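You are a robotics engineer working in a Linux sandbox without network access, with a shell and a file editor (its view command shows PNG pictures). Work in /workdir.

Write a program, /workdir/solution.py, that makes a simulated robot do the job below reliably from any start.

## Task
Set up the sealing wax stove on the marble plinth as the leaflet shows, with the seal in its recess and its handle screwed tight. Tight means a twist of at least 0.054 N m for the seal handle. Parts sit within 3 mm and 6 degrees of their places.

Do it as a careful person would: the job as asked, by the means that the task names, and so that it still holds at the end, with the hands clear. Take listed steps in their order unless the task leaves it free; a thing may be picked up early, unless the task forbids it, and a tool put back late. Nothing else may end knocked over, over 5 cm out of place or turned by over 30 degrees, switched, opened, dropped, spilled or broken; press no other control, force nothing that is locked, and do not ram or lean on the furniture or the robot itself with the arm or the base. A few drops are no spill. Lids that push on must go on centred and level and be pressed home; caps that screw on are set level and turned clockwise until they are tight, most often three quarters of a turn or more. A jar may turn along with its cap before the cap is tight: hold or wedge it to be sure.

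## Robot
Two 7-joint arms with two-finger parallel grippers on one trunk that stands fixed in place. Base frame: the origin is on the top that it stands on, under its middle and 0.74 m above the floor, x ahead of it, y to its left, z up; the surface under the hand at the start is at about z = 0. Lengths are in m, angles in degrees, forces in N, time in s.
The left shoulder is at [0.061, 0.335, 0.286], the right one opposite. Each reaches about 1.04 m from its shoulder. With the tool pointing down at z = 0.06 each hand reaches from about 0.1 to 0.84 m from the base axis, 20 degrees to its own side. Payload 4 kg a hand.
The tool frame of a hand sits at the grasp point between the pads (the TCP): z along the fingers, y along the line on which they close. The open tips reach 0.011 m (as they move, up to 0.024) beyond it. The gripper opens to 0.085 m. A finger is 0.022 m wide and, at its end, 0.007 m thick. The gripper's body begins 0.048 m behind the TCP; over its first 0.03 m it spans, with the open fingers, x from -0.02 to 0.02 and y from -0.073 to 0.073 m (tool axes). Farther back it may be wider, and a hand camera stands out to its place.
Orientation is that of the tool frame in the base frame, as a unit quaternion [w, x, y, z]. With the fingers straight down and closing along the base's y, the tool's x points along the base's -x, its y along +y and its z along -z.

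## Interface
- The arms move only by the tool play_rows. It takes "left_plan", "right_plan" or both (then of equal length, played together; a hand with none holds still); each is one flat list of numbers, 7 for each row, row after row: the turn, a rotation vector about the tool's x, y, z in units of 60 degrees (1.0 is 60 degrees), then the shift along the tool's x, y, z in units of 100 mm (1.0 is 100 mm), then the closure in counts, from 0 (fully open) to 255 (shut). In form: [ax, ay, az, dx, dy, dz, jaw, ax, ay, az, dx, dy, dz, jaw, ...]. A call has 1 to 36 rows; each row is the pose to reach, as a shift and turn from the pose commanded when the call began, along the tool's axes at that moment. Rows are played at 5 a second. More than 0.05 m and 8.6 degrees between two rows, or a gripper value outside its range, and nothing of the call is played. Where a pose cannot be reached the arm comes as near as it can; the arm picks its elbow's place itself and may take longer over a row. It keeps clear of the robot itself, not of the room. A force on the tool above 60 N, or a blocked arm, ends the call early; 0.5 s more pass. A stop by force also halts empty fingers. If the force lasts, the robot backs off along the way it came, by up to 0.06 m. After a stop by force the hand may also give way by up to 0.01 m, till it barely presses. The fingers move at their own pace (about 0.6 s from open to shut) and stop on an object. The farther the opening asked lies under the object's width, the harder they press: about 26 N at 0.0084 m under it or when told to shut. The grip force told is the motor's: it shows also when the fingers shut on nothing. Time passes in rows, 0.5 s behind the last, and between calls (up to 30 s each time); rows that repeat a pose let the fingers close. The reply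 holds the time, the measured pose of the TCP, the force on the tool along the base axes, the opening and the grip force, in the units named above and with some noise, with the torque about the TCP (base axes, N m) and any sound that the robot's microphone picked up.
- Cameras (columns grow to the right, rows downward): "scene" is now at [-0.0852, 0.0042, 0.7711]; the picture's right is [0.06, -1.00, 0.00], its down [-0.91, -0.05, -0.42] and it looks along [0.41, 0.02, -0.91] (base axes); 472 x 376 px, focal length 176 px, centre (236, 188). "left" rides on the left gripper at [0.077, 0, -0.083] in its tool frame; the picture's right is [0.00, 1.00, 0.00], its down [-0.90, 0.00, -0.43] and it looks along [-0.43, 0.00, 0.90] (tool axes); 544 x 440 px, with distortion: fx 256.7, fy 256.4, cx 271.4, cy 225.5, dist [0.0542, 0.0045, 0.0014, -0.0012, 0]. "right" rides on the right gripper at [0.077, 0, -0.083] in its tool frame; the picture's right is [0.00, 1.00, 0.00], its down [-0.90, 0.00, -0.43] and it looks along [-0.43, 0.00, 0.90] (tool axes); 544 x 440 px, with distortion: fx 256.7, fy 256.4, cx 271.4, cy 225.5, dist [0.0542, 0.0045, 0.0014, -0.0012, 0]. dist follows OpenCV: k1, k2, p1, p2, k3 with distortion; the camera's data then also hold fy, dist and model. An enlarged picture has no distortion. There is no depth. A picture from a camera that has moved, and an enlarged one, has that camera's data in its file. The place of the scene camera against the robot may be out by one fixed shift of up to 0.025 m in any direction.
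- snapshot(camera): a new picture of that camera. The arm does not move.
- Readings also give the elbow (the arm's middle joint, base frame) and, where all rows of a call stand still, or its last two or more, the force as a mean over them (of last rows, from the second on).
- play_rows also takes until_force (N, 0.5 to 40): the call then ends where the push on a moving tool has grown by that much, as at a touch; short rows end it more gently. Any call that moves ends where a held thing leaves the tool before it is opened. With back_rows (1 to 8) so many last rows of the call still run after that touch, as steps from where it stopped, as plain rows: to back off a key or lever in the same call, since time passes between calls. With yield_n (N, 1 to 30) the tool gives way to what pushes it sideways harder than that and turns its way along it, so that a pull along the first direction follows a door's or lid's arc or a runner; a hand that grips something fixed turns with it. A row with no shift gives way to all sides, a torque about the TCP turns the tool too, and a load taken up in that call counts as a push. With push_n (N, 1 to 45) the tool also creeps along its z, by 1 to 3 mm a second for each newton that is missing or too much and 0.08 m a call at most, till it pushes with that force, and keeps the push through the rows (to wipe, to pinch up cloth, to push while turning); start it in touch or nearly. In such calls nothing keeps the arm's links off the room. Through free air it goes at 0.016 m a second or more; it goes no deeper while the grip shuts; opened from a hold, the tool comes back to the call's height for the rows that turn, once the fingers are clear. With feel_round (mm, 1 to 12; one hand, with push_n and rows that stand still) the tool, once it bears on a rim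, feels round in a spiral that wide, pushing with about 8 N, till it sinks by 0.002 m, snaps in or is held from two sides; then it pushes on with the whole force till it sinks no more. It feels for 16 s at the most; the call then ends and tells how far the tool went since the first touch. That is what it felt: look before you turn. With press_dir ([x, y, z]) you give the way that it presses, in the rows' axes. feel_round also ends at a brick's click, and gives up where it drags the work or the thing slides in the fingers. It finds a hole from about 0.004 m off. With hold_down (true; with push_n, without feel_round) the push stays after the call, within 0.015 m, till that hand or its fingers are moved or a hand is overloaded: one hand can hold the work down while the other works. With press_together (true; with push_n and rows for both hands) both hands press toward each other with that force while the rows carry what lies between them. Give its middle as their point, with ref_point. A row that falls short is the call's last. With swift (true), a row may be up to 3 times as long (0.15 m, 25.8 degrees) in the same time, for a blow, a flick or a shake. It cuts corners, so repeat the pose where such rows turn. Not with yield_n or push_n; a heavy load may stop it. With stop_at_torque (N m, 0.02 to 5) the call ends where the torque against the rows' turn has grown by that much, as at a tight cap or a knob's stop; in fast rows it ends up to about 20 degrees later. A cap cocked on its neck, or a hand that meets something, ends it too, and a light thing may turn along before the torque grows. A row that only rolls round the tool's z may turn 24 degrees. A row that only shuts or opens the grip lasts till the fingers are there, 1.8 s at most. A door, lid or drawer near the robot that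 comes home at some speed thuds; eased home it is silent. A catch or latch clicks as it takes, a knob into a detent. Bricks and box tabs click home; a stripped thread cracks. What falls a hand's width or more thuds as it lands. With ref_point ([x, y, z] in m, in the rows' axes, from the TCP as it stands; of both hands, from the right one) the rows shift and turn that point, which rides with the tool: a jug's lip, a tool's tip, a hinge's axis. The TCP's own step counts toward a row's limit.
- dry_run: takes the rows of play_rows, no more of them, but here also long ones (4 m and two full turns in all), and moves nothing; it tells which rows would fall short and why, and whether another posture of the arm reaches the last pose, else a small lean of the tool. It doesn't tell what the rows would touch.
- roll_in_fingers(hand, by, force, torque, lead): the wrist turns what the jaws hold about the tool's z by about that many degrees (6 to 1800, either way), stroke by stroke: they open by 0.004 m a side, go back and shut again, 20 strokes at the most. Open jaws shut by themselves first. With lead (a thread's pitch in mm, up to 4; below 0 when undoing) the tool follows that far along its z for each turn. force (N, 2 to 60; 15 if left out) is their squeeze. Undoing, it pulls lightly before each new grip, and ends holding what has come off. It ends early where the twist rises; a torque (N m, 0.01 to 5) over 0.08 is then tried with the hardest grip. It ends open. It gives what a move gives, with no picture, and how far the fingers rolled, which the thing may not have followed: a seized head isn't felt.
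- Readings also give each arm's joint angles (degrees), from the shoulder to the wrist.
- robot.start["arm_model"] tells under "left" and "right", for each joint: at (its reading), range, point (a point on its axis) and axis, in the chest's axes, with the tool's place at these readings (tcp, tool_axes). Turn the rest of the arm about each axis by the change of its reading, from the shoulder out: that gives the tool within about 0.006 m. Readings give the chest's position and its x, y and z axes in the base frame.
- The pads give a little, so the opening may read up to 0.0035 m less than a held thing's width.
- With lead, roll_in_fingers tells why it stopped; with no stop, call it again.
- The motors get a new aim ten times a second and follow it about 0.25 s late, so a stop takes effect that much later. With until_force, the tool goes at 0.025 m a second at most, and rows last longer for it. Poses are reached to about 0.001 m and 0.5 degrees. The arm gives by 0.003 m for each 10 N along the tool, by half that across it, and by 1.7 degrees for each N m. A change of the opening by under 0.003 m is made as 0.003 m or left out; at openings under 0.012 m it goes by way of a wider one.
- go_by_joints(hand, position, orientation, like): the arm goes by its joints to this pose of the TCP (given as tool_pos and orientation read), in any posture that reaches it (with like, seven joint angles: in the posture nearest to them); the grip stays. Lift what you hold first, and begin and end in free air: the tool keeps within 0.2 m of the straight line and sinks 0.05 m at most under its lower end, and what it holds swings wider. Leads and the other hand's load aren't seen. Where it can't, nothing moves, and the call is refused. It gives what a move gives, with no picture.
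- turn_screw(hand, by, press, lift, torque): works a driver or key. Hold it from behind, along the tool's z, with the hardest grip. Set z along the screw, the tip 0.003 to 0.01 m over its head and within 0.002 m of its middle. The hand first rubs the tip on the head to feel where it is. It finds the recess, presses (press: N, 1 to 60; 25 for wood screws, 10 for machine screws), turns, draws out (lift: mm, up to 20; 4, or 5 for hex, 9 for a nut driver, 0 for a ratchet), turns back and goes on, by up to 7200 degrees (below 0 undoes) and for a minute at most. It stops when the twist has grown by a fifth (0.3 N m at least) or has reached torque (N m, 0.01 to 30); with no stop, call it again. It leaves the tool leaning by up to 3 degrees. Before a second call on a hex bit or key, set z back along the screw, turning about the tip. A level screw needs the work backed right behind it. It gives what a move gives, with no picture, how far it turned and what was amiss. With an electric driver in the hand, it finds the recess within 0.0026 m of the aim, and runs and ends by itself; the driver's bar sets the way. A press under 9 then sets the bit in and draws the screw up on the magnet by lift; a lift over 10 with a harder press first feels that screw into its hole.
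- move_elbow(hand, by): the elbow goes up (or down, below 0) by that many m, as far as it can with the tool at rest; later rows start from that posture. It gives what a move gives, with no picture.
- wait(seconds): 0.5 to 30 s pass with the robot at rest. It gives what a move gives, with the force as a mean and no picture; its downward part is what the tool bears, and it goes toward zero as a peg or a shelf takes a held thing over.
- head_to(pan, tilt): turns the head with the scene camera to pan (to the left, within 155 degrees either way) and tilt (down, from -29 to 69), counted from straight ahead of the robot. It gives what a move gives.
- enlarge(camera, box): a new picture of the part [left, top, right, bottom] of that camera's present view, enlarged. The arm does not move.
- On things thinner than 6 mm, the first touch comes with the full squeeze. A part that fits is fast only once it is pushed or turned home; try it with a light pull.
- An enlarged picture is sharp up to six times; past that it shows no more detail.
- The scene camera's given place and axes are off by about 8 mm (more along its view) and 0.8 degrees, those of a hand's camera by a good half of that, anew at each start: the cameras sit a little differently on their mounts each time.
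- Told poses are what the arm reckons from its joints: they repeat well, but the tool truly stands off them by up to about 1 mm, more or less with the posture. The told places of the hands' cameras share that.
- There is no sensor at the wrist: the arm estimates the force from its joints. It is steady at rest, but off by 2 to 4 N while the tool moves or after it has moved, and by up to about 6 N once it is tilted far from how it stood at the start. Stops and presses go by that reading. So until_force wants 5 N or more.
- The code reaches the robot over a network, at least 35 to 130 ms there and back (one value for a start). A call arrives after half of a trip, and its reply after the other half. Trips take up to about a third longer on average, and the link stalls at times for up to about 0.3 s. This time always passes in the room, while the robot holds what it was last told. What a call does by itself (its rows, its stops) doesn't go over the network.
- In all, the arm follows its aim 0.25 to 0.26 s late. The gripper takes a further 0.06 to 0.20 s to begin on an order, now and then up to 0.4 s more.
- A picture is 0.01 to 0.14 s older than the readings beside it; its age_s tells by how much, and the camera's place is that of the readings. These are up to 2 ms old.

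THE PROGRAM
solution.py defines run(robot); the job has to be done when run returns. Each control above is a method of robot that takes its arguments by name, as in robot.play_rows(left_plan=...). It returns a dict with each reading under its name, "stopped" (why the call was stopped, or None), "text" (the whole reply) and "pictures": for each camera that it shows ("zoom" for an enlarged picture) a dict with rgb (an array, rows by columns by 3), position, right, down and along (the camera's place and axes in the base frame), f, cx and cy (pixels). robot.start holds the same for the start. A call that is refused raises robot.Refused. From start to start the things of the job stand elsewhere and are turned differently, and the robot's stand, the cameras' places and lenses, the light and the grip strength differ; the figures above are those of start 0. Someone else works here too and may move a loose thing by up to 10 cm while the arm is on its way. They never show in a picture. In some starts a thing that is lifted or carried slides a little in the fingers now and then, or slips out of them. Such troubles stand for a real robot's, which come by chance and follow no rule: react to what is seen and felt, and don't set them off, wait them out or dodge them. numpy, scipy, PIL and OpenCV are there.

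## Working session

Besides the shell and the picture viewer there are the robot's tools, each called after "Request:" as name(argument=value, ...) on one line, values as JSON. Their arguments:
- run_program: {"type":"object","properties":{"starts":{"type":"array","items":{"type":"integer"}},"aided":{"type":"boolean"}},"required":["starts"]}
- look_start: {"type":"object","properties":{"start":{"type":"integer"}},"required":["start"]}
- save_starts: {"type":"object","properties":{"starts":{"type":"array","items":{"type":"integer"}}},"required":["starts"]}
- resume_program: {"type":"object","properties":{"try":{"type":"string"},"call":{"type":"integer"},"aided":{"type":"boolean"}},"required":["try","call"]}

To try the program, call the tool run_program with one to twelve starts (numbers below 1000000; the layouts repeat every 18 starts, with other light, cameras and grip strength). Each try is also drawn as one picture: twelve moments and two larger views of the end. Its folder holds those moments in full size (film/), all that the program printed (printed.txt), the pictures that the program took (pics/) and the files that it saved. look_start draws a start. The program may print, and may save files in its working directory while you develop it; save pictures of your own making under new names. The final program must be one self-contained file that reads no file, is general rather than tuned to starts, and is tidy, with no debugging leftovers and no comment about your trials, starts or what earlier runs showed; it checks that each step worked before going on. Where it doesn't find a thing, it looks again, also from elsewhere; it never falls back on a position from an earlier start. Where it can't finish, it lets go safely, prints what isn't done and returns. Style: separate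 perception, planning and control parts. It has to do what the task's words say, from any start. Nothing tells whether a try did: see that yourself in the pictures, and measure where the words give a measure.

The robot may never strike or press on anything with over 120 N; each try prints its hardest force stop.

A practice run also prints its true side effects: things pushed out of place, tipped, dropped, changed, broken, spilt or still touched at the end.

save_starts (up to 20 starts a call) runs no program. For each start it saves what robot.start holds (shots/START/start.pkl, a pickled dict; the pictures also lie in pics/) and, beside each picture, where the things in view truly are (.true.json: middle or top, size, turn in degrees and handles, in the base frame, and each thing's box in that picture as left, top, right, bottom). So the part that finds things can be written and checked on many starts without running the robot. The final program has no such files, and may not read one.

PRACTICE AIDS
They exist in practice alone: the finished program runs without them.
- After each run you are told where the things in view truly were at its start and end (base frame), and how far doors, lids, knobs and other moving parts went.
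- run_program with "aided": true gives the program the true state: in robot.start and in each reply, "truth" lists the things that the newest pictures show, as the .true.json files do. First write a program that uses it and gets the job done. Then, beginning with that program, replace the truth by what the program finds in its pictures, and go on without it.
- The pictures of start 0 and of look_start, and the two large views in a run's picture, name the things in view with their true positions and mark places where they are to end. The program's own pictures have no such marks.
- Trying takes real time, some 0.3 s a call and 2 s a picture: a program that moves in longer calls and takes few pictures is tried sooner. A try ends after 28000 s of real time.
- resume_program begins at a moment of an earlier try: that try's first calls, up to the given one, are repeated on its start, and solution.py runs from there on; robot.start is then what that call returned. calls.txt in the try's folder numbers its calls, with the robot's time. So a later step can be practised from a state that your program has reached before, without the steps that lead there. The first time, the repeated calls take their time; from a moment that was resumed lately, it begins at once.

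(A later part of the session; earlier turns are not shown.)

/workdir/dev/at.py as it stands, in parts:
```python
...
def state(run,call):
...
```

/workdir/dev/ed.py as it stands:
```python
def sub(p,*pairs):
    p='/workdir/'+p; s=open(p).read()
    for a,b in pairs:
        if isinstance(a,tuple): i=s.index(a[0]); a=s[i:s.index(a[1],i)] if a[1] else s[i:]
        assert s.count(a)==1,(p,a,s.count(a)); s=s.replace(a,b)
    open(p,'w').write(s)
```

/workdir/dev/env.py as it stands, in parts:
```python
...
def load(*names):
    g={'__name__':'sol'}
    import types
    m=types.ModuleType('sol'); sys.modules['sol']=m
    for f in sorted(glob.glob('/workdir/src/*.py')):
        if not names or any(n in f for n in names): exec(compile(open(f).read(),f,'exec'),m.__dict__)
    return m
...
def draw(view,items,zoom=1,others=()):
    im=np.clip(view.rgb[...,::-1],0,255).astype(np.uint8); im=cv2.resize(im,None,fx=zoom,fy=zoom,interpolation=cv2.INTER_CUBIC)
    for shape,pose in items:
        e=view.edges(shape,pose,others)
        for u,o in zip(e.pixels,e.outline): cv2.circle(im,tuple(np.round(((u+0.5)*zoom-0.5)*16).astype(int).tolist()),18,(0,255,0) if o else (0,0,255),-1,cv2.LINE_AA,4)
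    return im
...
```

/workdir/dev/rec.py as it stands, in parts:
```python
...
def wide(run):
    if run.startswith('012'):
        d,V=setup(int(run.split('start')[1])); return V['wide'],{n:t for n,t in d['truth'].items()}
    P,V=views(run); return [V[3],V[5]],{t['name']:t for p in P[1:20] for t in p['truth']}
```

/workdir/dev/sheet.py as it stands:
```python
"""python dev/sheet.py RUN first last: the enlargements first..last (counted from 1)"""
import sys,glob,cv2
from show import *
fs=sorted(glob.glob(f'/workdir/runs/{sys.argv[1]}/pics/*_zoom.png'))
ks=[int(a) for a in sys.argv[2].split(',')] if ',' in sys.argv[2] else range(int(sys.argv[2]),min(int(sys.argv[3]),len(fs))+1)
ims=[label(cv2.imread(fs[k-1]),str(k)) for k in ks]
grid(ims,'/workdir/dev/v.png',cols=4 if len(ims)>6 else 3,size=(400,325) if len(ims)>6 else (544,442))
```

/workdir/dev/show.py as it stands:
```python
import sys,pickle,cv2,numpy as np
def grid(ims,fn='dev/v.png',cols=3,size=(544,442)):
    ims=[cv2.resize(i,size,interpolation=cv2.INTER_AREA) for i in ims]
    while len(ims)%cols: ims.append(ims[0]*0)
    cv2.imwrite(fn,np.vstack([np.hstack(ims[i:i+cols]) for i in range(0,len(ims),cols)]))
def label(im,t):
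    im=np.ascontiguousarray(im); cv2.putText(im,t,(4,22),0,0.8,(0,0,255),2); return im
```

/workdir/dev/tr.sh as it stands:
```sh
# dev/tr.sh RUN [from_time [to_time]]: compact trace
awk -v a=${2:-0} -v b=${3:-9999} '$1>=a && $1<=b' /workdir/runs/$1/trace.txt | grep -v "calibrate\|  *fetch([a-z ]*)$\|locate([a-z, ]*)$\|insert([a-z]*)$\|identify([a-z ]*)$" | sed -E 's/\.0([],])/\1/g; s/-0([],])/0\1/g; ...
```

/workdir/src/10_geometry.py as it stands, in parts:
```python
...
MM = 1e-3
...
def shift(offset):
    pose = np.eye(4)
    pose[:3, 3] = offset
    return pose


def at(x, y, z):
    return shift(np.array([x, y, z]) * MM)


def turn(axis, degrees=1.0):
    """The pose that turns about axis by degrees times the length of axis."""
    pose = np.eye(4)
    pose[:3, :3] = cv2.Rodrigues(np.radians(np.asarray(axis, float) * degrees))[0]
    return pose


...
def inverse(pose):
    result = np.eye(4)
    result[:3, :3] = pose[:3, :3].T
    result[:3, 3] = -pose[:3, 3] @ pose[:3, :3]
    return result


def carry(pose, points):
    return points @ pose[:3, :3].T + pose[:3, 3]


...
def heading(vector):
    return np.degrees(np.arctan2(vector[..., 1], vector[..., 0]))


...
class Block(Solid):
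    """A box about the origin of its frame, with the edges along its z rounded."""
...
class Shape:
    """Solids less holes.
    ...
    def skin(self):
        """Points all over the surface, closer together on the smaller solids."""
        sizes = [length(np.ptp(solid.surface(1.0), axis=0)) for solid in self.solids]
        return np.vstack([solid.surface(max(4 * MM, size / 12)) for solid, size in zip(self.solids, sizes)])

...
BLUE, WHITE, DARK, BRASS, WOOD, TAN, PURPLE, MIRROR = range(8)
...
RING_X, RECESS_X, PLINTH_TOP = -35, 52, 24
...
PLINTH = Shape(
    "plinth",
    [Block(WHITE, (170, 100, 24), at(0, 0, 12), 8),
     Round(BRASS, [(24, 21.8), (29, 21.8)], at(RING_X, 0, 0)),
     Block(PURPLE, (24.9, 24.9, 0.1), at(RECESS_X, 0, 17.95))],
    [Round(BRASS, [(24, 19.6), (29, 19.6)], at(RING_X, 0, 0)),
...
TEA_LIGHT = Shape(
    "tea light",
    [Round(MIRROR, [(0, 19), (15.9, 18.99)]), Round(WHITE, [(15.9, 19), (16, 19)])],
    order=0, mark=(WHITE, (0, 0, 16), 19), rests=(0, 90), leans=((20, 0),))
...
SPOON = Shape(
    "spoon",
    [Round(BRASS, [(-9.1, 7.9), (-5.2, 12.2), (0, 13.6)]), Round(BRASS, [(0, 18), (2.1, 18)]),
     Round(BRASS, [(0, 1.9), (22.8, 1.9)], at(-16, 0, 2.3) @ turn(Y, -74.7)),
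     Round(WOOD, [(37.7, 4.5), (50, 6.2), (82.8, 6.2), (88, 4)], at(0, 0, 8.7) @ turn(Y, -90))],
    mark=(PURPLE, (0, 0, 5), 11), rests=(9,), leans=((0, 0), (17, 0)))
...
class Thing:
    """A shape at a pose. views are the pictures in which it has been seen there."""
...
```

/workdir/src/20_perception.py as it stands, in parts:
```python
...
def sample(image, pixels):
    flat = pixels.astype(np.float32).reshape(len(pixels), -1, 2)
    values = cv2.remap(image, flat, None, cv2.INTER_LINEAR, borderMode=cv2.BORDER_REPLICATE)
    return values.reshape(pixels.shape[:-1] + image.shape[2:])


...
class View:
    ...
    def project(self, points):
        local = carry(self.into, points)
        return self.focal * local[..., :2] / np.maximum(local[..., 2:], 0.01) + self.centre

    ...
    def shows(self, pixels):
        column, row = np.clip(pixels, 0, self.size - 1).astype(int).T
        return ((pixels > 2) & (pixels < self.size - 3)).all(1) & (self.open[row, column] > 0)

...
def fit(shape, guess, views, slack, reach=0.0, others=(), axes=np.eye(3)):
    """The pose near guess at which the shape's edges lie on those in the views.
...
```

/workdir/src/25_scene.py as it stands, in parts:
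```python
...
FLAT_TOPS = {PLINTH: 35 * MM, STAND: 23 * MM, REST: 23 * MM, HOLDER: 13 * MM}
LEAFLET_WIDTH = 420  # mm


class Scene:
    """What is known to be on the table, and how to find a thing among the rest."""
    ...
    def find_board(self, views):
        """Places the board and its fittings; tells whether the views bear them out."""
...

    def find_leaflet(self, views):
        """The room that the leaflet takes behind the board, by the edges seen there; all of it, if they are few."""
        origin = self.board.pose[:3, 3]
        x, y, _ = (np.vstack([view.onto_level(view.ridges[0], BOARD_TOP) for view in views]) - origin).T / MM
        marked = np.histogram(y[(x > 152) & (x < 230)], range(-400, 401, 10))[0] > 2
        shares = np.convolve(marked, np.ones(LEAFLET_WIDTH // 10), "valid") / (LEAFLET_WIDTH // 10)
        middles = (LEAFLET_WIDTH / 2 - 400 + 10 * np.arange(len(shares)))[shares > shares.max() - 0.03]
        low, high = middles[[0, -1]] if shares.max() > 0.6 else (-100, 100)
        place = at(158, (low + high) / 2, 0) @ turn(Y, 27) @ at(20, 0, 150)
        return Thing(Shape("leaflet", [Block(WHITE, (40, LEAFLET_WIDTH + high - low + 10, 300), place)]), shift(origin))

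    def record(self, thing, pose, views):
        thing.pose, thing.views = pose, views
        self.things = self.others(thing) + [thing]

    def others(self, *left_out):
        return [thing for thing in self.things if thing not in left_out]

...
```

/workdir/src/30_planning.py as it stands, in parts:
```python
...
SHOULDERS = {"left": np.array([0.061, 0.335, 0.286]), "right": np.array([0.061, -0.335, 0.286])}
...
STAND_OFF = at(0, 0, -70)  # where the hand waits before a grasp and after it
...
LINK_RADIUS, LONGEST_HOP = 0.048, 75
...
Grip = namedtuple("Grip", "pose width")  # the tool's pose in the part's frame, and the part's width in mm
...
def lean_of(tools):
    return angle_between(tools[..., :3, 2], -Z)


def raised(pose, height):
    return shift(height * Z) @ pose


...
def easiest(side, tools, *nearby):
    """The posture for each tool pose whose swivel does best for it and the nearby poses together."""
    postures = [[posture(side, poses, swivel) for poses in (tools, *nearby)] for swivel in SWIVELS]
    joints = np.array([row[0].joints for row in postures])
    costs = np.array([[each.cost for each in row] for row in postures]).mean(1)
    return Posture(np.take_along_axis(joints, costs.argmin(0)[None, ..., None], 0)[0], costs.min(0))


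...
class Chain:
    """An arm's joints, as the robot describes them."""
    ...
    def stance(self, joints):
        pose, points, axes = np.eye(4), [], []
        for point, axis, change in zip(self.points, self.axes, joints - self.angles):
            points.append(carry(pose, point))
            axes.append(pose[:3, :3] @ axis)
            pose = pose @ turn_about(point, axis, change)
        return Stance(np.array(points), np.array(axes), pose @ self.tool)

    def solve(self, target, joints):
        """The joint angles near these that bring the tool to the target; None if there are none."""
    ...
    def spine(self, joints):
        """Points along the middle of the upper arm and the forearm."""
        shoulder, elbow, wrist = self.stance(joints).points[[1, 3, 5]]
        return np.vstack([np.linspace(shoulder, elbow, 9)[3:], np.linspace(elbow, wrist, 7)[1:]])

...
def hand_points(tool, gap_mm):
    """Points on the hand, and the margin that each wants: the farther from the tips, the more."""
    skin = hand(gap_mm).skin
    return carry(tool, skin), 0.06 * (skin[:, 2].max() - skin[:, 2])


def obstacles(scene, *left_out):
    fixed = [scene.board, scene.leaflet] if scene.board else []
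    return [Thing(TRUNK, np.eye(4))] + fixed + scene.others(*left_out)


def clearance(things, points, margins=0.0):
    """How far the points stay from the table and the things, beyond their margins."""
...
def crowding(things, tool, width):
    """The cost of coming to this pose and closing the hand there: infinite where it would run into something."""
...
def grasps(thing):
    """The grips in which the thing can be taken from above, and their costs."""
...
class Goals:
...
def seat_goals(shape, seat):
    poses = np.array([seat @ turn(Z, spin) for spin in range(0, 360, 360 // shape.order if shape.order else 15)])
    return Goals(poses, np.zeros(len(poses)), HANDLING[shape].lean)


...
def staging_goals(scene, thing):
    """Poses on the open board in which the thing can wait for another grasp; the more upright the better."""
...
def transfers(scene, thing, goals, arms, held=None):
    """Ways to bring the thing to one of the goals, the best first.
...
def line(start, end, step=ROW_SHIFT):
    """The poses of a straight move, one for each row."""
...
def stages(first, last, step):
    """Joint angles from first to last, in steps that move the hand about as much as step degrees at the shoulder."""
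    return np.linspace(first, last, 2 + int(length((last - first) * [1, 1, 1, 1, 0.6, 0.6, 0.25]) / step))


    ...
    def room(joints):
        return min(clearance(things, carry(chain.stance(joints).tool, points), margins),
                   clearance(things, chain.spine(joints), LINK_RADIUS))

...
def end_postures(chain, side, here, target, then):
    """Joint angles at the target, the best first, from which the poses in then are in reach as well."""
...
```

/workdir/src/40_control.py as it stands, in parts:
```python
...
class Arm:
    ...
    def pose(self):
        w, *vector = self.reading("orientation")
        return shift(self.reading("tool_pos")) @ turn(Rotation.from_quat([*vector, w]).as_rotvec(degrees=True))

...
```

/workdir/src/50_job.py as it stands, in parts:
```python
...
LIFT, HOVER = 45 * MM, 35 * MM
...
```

```bash
cd /workdir && bash dev/tr.sh 017_start14 240 | head -14;  bash dev/tr.sh 017_start33 300 345| head -20; bash dev/tr.sh 017_start13 | grep -B8 -A12 TROUBLE
```

```text
 247.5 c160 p51 travel(right) ok [476,-214,98] lean20 j[-6,35,-43,122,71,40,79]
 248.5 c162 p52 accept(spoon) ok s[0.71] d[-0.4,0.4,0.1] r[-2.4,-1,0.5]
 248.5 c162 p52 fetch(spoon) TROUBLE no hand can get at it
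 248.5 c162 p52 search(spoon)
 254.8 c163 p52 travel(right) ok [520,-218,303] lean12 j[15,15,-1,91,4,62,-17]
 256.3 c166 p54 accept(spoon) ok s[0.76] [483,-218.7,13.8]
 265.3 c168 p54 travel(right) ok [476,-213,98] lean20 j[-5,35,-44,121,71,41,78]
 266.3 c170 p55 accept(spoon) ok s[0.68] d[-0.6,0.9,0.3] r[-1.6,-1,0.2]
 266.3 c170 p55 fetch(spoon) TROUBLE no hand can get at it
 266.3 c170 p55 search(spoon)
 272.6 c171 p55 travel(right) ok [520,-218,303] lean12 j[16,15,0,91,3,63,-17]
 274.4 c174 p57 accept(spoon) ok s[0.75] [483.5,-218.6,13.9]
 283.1 c176 p57 travel(right) ok [477,-215,98] lean20 j[-6,34,-43,122,72,39,78]
 284.1 c178 p58 accept(spoon) ok s[0.71] d[-0.8,0.5,0.3] r[-3,-0.7,0.5]
 300.5 c189 p57 accept(head) ok s[0.42] [268.4,72.9,23]
 309.8 c191 p57 travel(right) ok [231,91,106] lean30 j[66,46,-34,95,52,74,31]
 310.8 c193 p58 accept(head) ok s[0.43,0.69] d[-2.3,0,-0.5] r[0,0.1,0.1]
 317.0 c194 p58 creep() ok left[0.2,0.6,-0.2]
 318.4 c196 p59 sight_load(right) s[0.62,0.62] d[1.6,-0.2,-0.2] r[-0.5,-0.4,0.2] L[1.8,-0.3,-0.4] r[-1,-1.4,0.8] gap24.1
 319.5 c197 p59 set_down(right)
 327.9 c200 p59 travel(right) ok [280,67,75] lean46 j[18,56,-29,92,-20,58,128]
 328.8 c202 p60 sight_load(right) s[0.63,0.63] d[-0.1,0,0] r[-0.1,-0.1,0] L[-0.2,0,0.1] r[-1.2,-0.5,-0.1] gap24.1
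 331.0 c203 p60 creep() ok left[-0.5,-0.4,0.1]
 333.9 c204 p60 creep() ok left[0.4,-0.2,6.6]
 337.4 c208 p61 accept(head) ok s[0.58] d[1.8,-1.2,-1.6] r[-5.5,15.5,89.8]
 343.1 c210 p61 travel(right) ok [264,74,113] lean0 j[61,33,-2,101,2,46,90]
 344.1 c212 p62 accept(head) ok s[0.65,0.72] d[0.5,0.1,-0.1] r[0,0,0.1]
 285.1 c177 p49 travel(left) ok [255,-7,74] lean50 j[-2,68,-57,100,9,54,107]
 286.1 c179 p50 sight_load(left) s[0.58,0.61] d[0,0.1,-0.2] r[0,0,-0.1] L[-0.1,0,-0.6] r[1.1,-1.1,-0.1] gap24.0
 288.4 c180 p50 creep() ok left[-0.1,0,-0.2]
 290.8 c181 p50 creep() ok left[0.2,-0.2,7.5]
 294.0 c185 p51 accept(head) ok s[0.59] d[9.1,4.1,-3.9] r[-13,26.9,-0.3]
 302.1 c188 p51 travel(left) ok [250,-10,114] lean0 j[58,26,-3,113,1,40,93]
 303.1 c190 p52 accept(head) ok s[0.62,0.71] d[0.2,0.8,-0.4] r[0.1,-0.1,0.2]
 308.9 c191 p52 creep() ok left[0.3,0.1,0.2]
 312.7 c194 p52 fetch(head) TROUBLE the fingers didn't get hold of it
 319.0 c195 p52 travel(left) ok [250,-9,113] lean0 j[60,26,0,114,0,40,4]
 320.0 c199 p55 accept(head) ok s[0.64] d[-25.8,-95.7,0.1] r[-0.1,-0.1,178.7]
 325.1 c200 p55 travel(left) ok [225,-105,113] lean0 j[68,34,-1,99,1,47,-4]
 326.1 c202 p56 accept(head) ok s[0.67,0.62] d[-0.3,-0.5,0] r[0,0,-89.7]
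 333.6 c203 p56 creep() ok left[0,0.2,-0.2]
 334.8 c205 p57 sight_load(left) s[0.59,0.6] d[-0.2,0.2,-0.3] r[0.2,0.2,-0.1] L[-0.3,0.8,-1.1] r[0.6,0.5,-0.3] gap24.0
 338.0 c207 p57 travel(left) ok [332,-138,97] lean0 j[59,43,-1,83,1,53,19]
 339.1 c209 p58 sight_load(left) s[0.65,0.65] d[0,0,0] r[0.1,0,0] L[0,0,-0.1] r[0.9,0.1,0.3] gap24.0
 339.1 c209 p58 accept(plinth) ok s[0.78] d[-0.4,-0.5,-0.5] r[0,0,-0.1]
 341.4 c210 p58 creep() ok left[0.1,0.2,0]
 342.4 c212 p59 sight_load(left) s[0.59,0.61] d[0,0,0] r[0,0,0] L[0.2,0.2,-0.3] r[0.7,-0.3,0.1] gap24.0
 342.4 c212 p59 accept(plinth) ok s[0.61] d[-0.1,0,-0.3] r[0,0,0.1]
```

```bash
cd /workdir/dev && cat > d1.py <<'EOF'
from at import *
sc,T,A,V,P=state('017_start33',236)
start,log=pickle.load(open('/workdir/runs/017_start33/log.pkl','rb'))
ch=Chain(start['arm_model']['right'],start['chest position']); a=A['right']; q=a['q']; print(ch.limits.T)
part=T[a['load']]; grip=Grip(*a['grip']); tool=ch.stance(q).tool; print(tool)
things=obstacles(sc,part)
pts,mar=(c[::3] for c in hand_points(np.eye(4),29)); load=carry(inverse(grip.pose),part.shape.skin[::4])
for h in np.arange(0,0.2,0.025):
    j=ch.solve(raised(tool,h),q)
    if j is None: print(h,None); continue
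    t=ch.stance(j).tool
    print(f'{h:.3f}',j.round(),[(th.shape.name,round(clearance([th],carry(t,pts),mar)/MM),round(clearance([th],ch.spine(j),LINK_RADIUS)/MM)) for th in things[:1]],round(clearance(things,carry(t,load))/MM))
for tr in islice(transfers(sc,part,staging_goals(sc,part),{'right':q},grip),4):
    put=tr.goal@grip.pose; ends=list(end_postures(ch,'right',q,raised(put,HOVER),[put])); print(put[:3,3],[e.round() for e in ends])
    for e in ends[:1]:
        print([round(min(clearance(things,carry(ch.stance(j).tool,pts),mar),clearance(things,ch.spine(j),LINK_RADIUS))/MM) for j in stages(q,e,5)])
EOF
python d1.py
```

```text
seal head: it has slipped out of the fingers
seal handle: there is no room to set it down
seal handle: there is no room to set it down
seal handle: there is no room to set it down
seal handle: there is no room to set it down
seal handle: there is no room to set it down
seal handle: there is no room to set it down
seal handle: there is no room to set it down
seal handle: there is no room to set it down
seal handle: there is no room to set it down
seal handle: there is no room to set it down
seal handle: there is no room to set it down
seal handle: there is no room to set it down
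seal handle: there is no room to set it down
seal handle: there is no room to set it down
Stopped: the seal handle won't go into its seat
replay ended: end
[[-175. -126. -175.    2. -175. -117. -175.]
 [ 175.  126.  175.  145.  175.  117.  175.]]
[[-0.78 -0.15 -0.6   0.18]
 [ 0.04  0.96 -0.29 -0.34]
 [ 0.62 -0.25 -0.74  0.08]
 [ 0.    0.    0.    1.  ]]
0.000 [-12.  46. -37. 130.  29.  61. 132.] [('trunk', 38, 35)] 8
0.025 [-14.  42. -39. 130.  26.  65. 135.] [('trunk', 38, 35)] 8
0.050 [-16.  38. -41. 129.  23.  69. 137.] [('trunk', 38, 36)] 8
0.075 [-18.  34. -44. 128.  21.  73. 140.] [('trunk', 38, 37)] 8
0.100 [-20.  30. -46. 126.  18.  77. 142.] [('trunk', 38, 39)] 8
0.125 [-22.  26. -48. 124.  16.  82. 145.] [('trunk', 38, 41)] 8
0.150 [-24.  23. -49. 122.  14.  86. 147.] [('trunk', 39, 44)] 8
0.175 [-26.  20. -51. 120.  13.  91. 150.] [('trunk', 46, 47)] 8
[ 0.26 -0.21  0.08] [array([ 14.,  40.,   0., 110., -14.,  73.,  -9.]), array([ 39.,  44.,  37., 111., -28.,  81.,  13.]), array([ -9.,  46., -36., 109.,   4.,  71., -33.]), array([ 54.,  57.,  64., 112., -38.,  94.,  32.]), array([-23.,  60., -62., 109.,  22.,  76., -57.])]
[35, 35, 35, 35, 35, 35, 35, 36, 36, 36, 36, 36, 36, 36, 36]
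[ 0.25 -0.22  0.08] [array([-17.,  32.,   1., 135., -40.,  53., -11.]), array([ 14.,  38.,  42., 136., -50.,  71.,   8.]), array([-46.,  40., -40., 134., -17.,  41., -41.]), array([ 29.,  52.,  70., 137., -53.,  91.,  23.]), array([-60.,  56., -67., 134.,  15.,  40., -80.])]
[35, 34, 18, 7, 2, 4, 18, 35, 35, 36, 36, 36, 37, 37, 37]
[ 0.26 -0.21  0.08] [array([ -1.,  36.,   0., 121., -25.,  64., -13.]), array([ 26.,  41.,  39., 122., -39.,  77.,   8.]), array([-27.,  43., -38., 120.,  -5.,  58., -40.]), array([ 41.,  55.,  67., 122., -46.,  94.,  26.]), array([-41.,  58., -64., 119.,  17.,  60., -68.])]
[35, 35, 34, 29, 29, 30, 35, 35, 35, 36, 36, 36, 36, 36]
[ 0.4  -0.22  0.08] [array([-18.,  34.,   0., 127., -60.,  51., -23.]), array([ 11.,  40.,  41., 128., -70.,  73., -12.]), array([-46.,  42., -39., 126., -37.,  32., -47.]), array([ 26.,  54.,  68., 128., -74.,  97.,  -5.]), array([-60.,  57., -65., 125.,  14.,  27., -98.])]
[35, 35, 24, 20, 22, 35, 35, 35, 35, 35, 35, 35, 36, 36, 36, 36, 36]
```

```bash
cd /workdir/dev && cat > d2.py <<'EOF'
from at import *
sc,T,A,V,P=state('017_start14',162)
start,log=pickle.load(open('/workdir/runs/017_start14/log.pkl','rb'))
part=[t for t in T if t.shape is SPOON][0]; pl=[t for t in T if t.shape is PLINTH][0]
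print(part.pose,sc.board.pose, sc.leaflet.middle, sc.leaflet.shape.solids[0].half)
things=obstacles(sc,part)
goals=seat_goals(SPOON,pl.pose@at(RING_X,0,80))
print(len(list(islice(transfers(sc,part,goals,{s:a['q'] for s,a in A.items()}),5))),len(list(islice(transfers(sc,part,staging_goals(sc,part),{s:a['q'] for s,a in A.items()}),5))))
G,C=grasps(part)
for g,c in zip(G,C):
    pick=part.pose@g.pose; put=goals.poses[0]@g.pose
    if lean_of(pick)>35: continue
    pts,mar=hand_points(pick,21)
    cl=sorted((round(clearance([th],pts,mar)/MM,1),th.shape.name) for th in things)[0]
    if cl[0]>-4: print((g.pose[:3,3]/MM).round(),round(lean_of(pick)),round(lean_of(put)),f'{c:.1f}',cl,round((pts[:,2]-mar).min()/MM,1),f'{crowding(things,pick,12):.1f}',[f"{easiest(s,pick,pick@STAND_OFF).cost:.1f}/{easiest(s,put,put@STAND_OFF).cost:.1f}" for s in SHOULDERS])
EOF
python d2.py; python sheet.py 017_start14 52,53,54
```

```text
spoon: no hand can get at it
spoon: no hand can get at it
replay ended: end
[[-0.93 -0.2   0.31  0.45]
 [ 0.22 -0.98  0.01 -0.21]
 [ 0.3   0.08  0.95  0.02]
 [ 0.    0.    0.    1.  ]] [[ 1.   -0.   -0.    0.34]
 [ 0.    1.    0.    0.04]
 [ 0.   -0.    1.   -0.  ]
 [ 0.    0.    0.    1.  ]] [0.58 0.04 0.12] [0.02 0.24 0.15]
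0 0
[-44.  -0.  22.] 30 48 0.0 (np.float64(-2.4), 'leaflet') 2.7 inf ['0.7/2.1', '1.1/1.7']
[-42.  -0.  23.] 30 48 0.2 (np.float64(-2.3), 'leaflet') 4.9 inf ['0.7/2.1', '1.0/1.7']
[-46.  -0.  24.] 20 38 0.0 (np.float64(-2.2), 'leaflet') 3.8 inf ['0.6/1.3', '0.5/0.9']
[-45.  -0.  26.] 20 38 0.2 (np.float64(-2.5), 'leaflet') 6.1 inf ['0.6/1.3', '0.5/0.9']
[-46.   0.  24.] 20 38 0.9 (np.float64(-2.2), 'leaflet') 3.8 inf ['0.5/1.8', '0.5/2.4']
[-45.   0.  26.] 20 38 1.1 (np.float64(-2.5), 'leaflet') 6.1 inf ['0.5/1.7', '0.5/2.4']
[-44.   0.  22.] 30 48 0.8 (np.float64(-2.4), 'leaflet') 2.7 inf ['0.7/3.3', '1.5/3.2']
[-42.   0.  23.] 30 48 1.0 (np.float64(-2.3), 'leaflet') 4.9 inf ['0.7/3.3', '1.5/3.3']
[-54.  -0.  22.] 30 48 0.4 (np.float64(-3.3), 'leaflet') -0.3 inf ['0.7/2.0', '1.1/1.6']
[-52.  -0.  23.] 30 48 0.6 (np.float64(-2.8), 'leaflet') 1.9 inf ['0.7/2.0', '1.1/1.6']
[-54.   0.  22.] 30 48 1.5 (np.float64(-3.3), 'leaflet') -0.3 inf ['0.7/3.2', '1.5/3.2']
[-52.   0.  23.] 30 48 1.7 (np.float64(-2.8), 'leaflet') 1.9 inf ['0.7/3.2', '1.4/3.2']
```

View /workdir/dev/v.png

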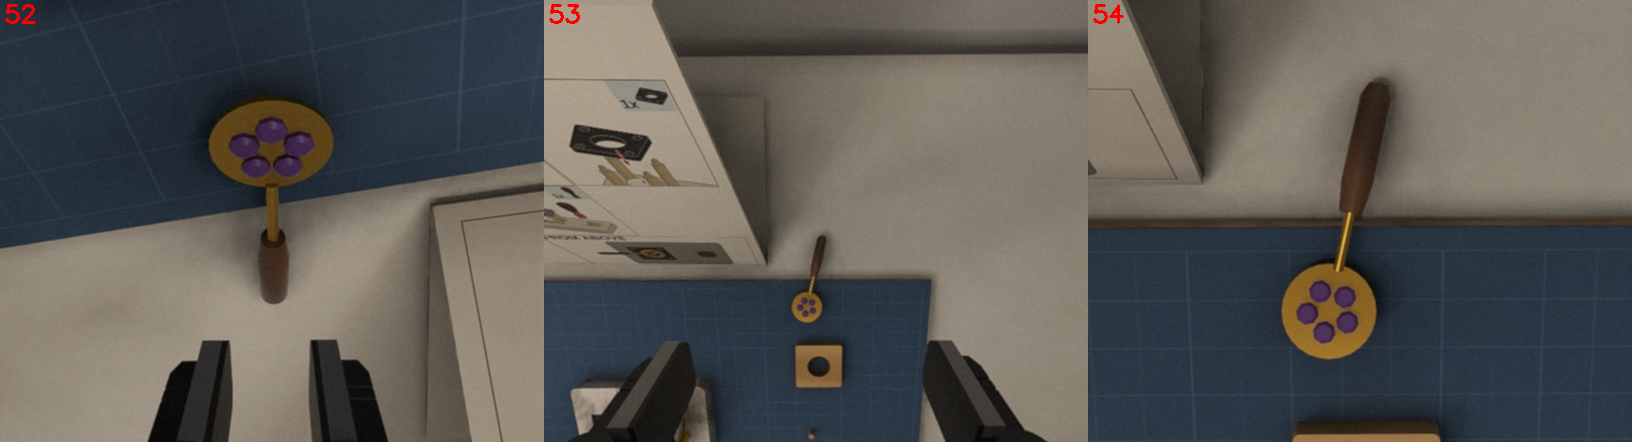

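```bash
cd /workdir/dev && cat show.py && cat > d3.py <<'EOF'
from at import *
sc,T,A,V,P=state('017_start0',34)
a=A['right']; part=T[a['load']]; grip=Grip(*a['grip'])
ims=[]
for k in (22,23,24):
    v=V[k]; pose=P[k]['tool']@inverse(grip.pose)
    ims.append(draw(v,[(TEA_LIGHT,pose)],2))
for k in (22,23,24):
    v=V[k]; pose=P[k]['tool']@inverse(grip.pose); axes=turn(Z,heading(P[k]['tool'][:3,1])-90)[:3,:3]
    f=fit(TEA_LIGHT,pose,[v],(2,0.5,5,2,12,2),8*MM,sc.others(part),axes); print(f.support,axes.T@(f.pose-pose)[:3,3]/MM)
    ims.append(draw(v,[(TEA_LIGHT,f.pose)],2))
grid(ims,'/workdir/dev/v.png',cols=3,size=(640,520))
EOF
python d3.py
```

```text
import sys,pickle,cv2,numpy as np
def grid(ims,fn='dev/v.png',cols=3,size=(544,442)):
    ims=[cv2.resize(i,size,interpolation=cv2.INTER_AREA) for i in ims]
    while len(ims)%cols: ims.append(ims[0]*0)
    cv2.imwrite(fn,np.vstack([np.hstack(ims[i:i+cols]) for i in range(0,len(ims),cols)]))
def label(im,t):
    im=np.ascontiguousarray(im); cv2.putText(im,t,(4,22),0,0.8,(0,0,255),2); return im
replay ended: end
[np.float64(0.8157052493904009)] [ 0.18  0.06 -0.18]
[np.float64(0.6844775059083309)] [ 1.49  0.11 -1.56]
[np.float64(0.6098967219298435)] [ 1.05 -0.09 -1.37]
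```

View /workdir/dev/v.png

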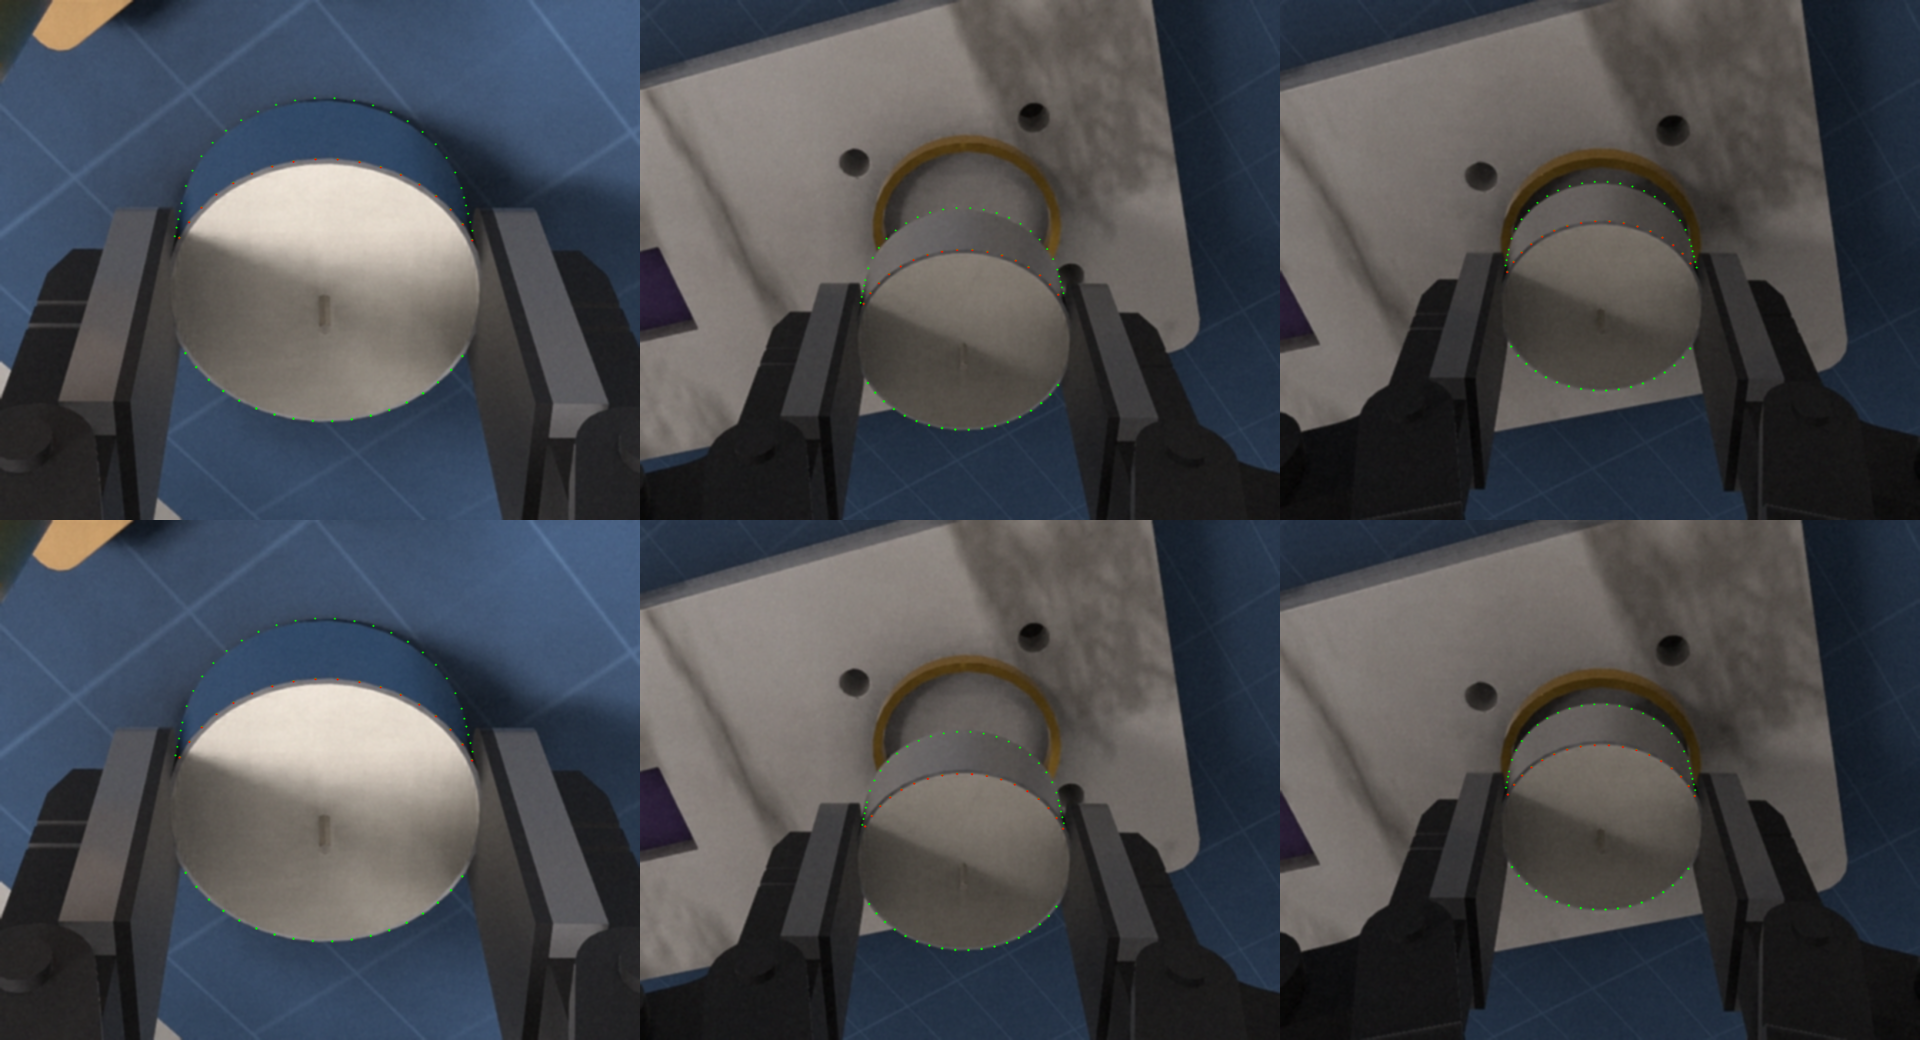

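```bash
cd /workdir/dev && cat > d4.py <<'EOF'
from rec import *
import os
rows=[]
runs=['012_start0','012_start1','012_start5','012_start13','012_start14','012_start11','015_start33','016_start12']
for run in runs:
    f=f'/tmp/wide_{run}.pkl'
    V,truth=wide(run); sc=Scene(); sc.find_board(V); t=truth['wax stove leaflet']
    frame=shift(sc.board.pose[:3,3])@at(158,0,0)@turn(Y,27)
    im=[]
    for v in V:
        yy,zz=np.meshgrid(np.arange(450,-450,-1.),np.arange(110,-20,-1.))
        px=v.project(carry(frame,np.stack([0*yy,yy,zz],-1)*MM))
        a=cv2.remap(v.rgb,px.astype(np.float32),None,cv2.INTER_LINEAR)[...,::-1].clip(0,255).astype(np.uint8).copy()
        for s in (-1,1):
            c=int(450-((t['centre'][1]-frame[1,3])/MM+s*210)); cv2.line(a,(c,118),(c,130),(0,0,255),1)
        im.append(a)
    rows.append(np.hstack(im)); print(run,t['centre'],t.get('turn'),t.get('size'))
cv2.imwrite('v.png',np.vstack(rows))
EOF
python d4.py
```

```text
012_start0 [0.612, -0.038, 0.133] None [0.42, 0.193, 0.265]
012_start1 [0.605, -0.097, 0.133] None [0.42, 0.193, 0.265]
012_start5 [0.6, -0.046, 0.133] None [0.42, 0.193, 0.265]
012_start13 [0.609, 0.049, 0.133] None [0.42, 0.193, 0.265]
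012_start14 [0.595, 0.047, 0.133] None [0.42, 0.193, 0.265]
012_start11 [0.597, 0.073, 0.133] None [0.42, 0.193, 0.265]
015_start33 [0.605, -0.06, 0.133] None [0.42, 0.193, 0.265]
016_start12 [0.595, -0.065, 0.133] None [0.42, 0.193, 0.265]
```

View /workdir/dev/v.png

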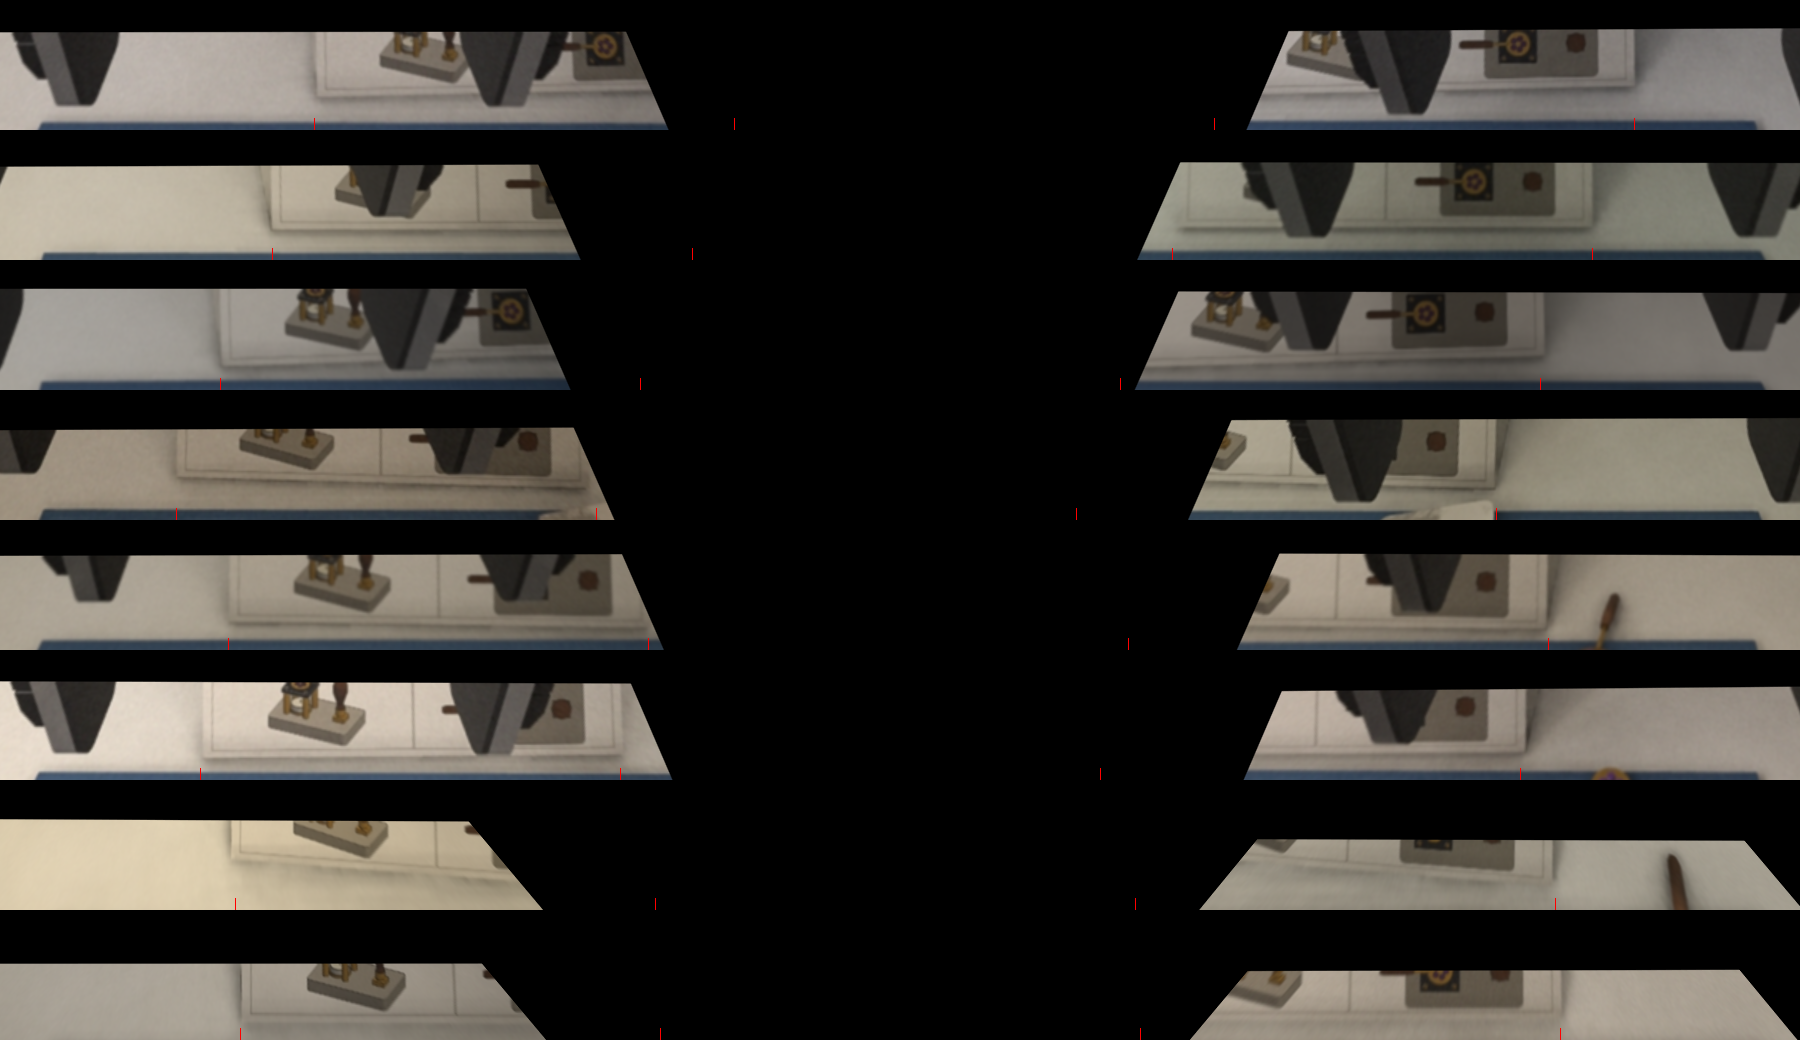

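```bash
cd /workdir/dev && cp -r ../src /tmp/src_v3 && cat ed.py && cat > e1.py <<'EOF'
from ed import sub
sub('src/25_scene.py',
("LEAFLET_WIDTH = 420  # mm\n",
"""# The leaflet leans back behind the board. Along its foot run the upright lines of its sides, frames and grey panel.
LEAFLET_FACE, LEAFLET_WIDTH = at(158, 0, 0) @ turn(Y, 27), 420
LEAFLET_LINES = [210, 200, 0, -57, -172, -200, -210]  # mm to the left of its middle
"""),
(("    def find_leaflet(self, views):","    def record(self"),
'''    def find_leaflet(self, views):
        """Places the leaflet by its upright lines; if they don't show, it counts as filling all its possible room."""
        face = shift(self.board.pose[:3, 3]) @ LEAFLET_FACE
        strip = carry(face, np.array(list(product([0], range(-400, 401), range(30, 70, 3)))) * MM)
        lines = np.zeros(797)
        for view in views:
            pixels = view.project(strip)
            grey = np.where(view.shows(pixels), np.log(sample(view.rgb, pixels).mean(1) + 25), np.nan).reshape(801, -1)
            lines = np.maximum(lines, np.nan_to_num(np.tanh(abs(grey[4:] - grey[:-4]) / 0.06)).mean(1))
        middles = np.arange(-150, 151)
        scores = lines[398 + middles[:, None] + LEAFLET_LINES].mean(1)
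        middle, doubt = (middles[scores.argmax()], 6) if scores.max() > 0.2 else (0, 110)
        print('leaflet',scores.max(),scores[abs(middles-middles[scores.argmax()])>15].max())
        body = Block(WHITE, (40, LEAFLET_WIDTH + 2 * doubt, 300), at(20, 0, 150))
        return Thing(Shape("leaflet", [body]), face @ at(0, middle, 0))

'''))
EOF
python e1.py; cat > u6.py <<'EOF'
from rec import *
T={'017_start33':-0.06,'017_start14':0.047,'017_start0':-0.038,'017_start5':-0.046,'017_start7':-0.093,'017_start13':0.049}
for run in sys.argv[1:]:
    V,truth=wide(run); sc=Scene(); s=sc.find_board(V); y=T.get(run) or truth['wax stove leaflet']['centre'][1]
    print(run,f"err {(sc.leaflet.middle[1]-y)/MM:.0f}")
EOF
cat par.sh; bash par.sh u6.py 012_start{0,1,2,3,5,6,7,10,11,12,13,14} 015_start{23,24,31,33} 016_start{12,14,33} 017_start{0,5,7,13,14,33} | paste - -
```

```text
def sub(p,*pairs):
    p='/workdir/'+p; s=open(p).read()
    for a,b in pairs:
        if isinstance(a,tuple): i=s.index(a[0]); a=s[i:s.index(a[1],i)] if a[1] else s[i:]
        assert s.count(a)==1,(p,a,s.count(a)); s=s.replace(a,b)
    open(p,'w').write(s)
# dev/par.sh script args...: splits the args over two processes
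export OMP_NUM_THREADS=1 OPENBLAS_NUM_THREADS=1
s=$1; shift; a=(); b=(); i=0; for x in "$@"; do if ((i++ % 2)); then b+=($x); else a+=($x); fi; done
(python /workdir/dev/$s ${a[@]} > /tmp/a.txt 2>&1 & python /workdir/dev/$s ${b[@]} > /tmp/b.txt 2>&1; wait); cat /tmp/a.txt /tmp/b.txt
leaflet 0.6987073676926749 0.45898708381823133	012_start0 err 1
leaflet 0.7809733876160213 0.4880513128425394	012_start2 err 2
leaflet 0.724264417375837 0.45014507163848194	012_start5 err -2
leaflet 0.912795194557735 0.453475541302136	012_start7 err 3
leaflet 0.7529773030962262 0.43465196447713034	012_start11 err -3
leaflet 0.6716241091489792 0.4355412551334926	012_start13 err 9
leaflet 0.8165626866476876 0.44145857063787325	015_start23 err -4
leaflet 0.5142823803637709 0.38935337534972597	015_start31 err -3
leaflet 0.4172792839152472 0.3167899155191013	016_start12 err 2
leaflet 0.4888973629900387 0.3055425461913858	016_start33 err 4
leaflet 0.4315359081540789 0.21285966876894236	017_start5 err -3
leaflet 0.30680025475365774 0.20835136675408908	017_start13 err -1
leaflet 0.4974664236818041 0.30025686217205866	017_start33 err 4
leaflet 0.8789011495453971 0.4554766065308026	012_start1 err 0
leaflet 0.6790743895939418 0.3688103865299906	012_start3 err -2
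leaflet 0.654144789491381 0.5016325424824443	012_start6 err -1
leaflet 0.6076411104628018 0.40710977358477457	012_start10 err 6
leaflet 0.8496003065790448 0.5188811751348632	012_start12 err 2
leaflet 0.7399007784468787 0.41711402790887014	012_start14 err -0
leaflet 0.4255801790526935 0.27928689068981577	015_start24 err 1
leaflet 0.4562531071049826 0.27449410036206245	015_start33 err 3
leaflet 0.6071098361696515 0.4963295119149344	016_start14 err 3
leaflet 0.39731739248548237 0.277129810835634	017_start0 err -2
leaflet 0.515495125736509 0.2541965815637793	017_start7 err 6
leaflet 0.5950838369982583 0.5140194722584316	017_start14 err 3
```

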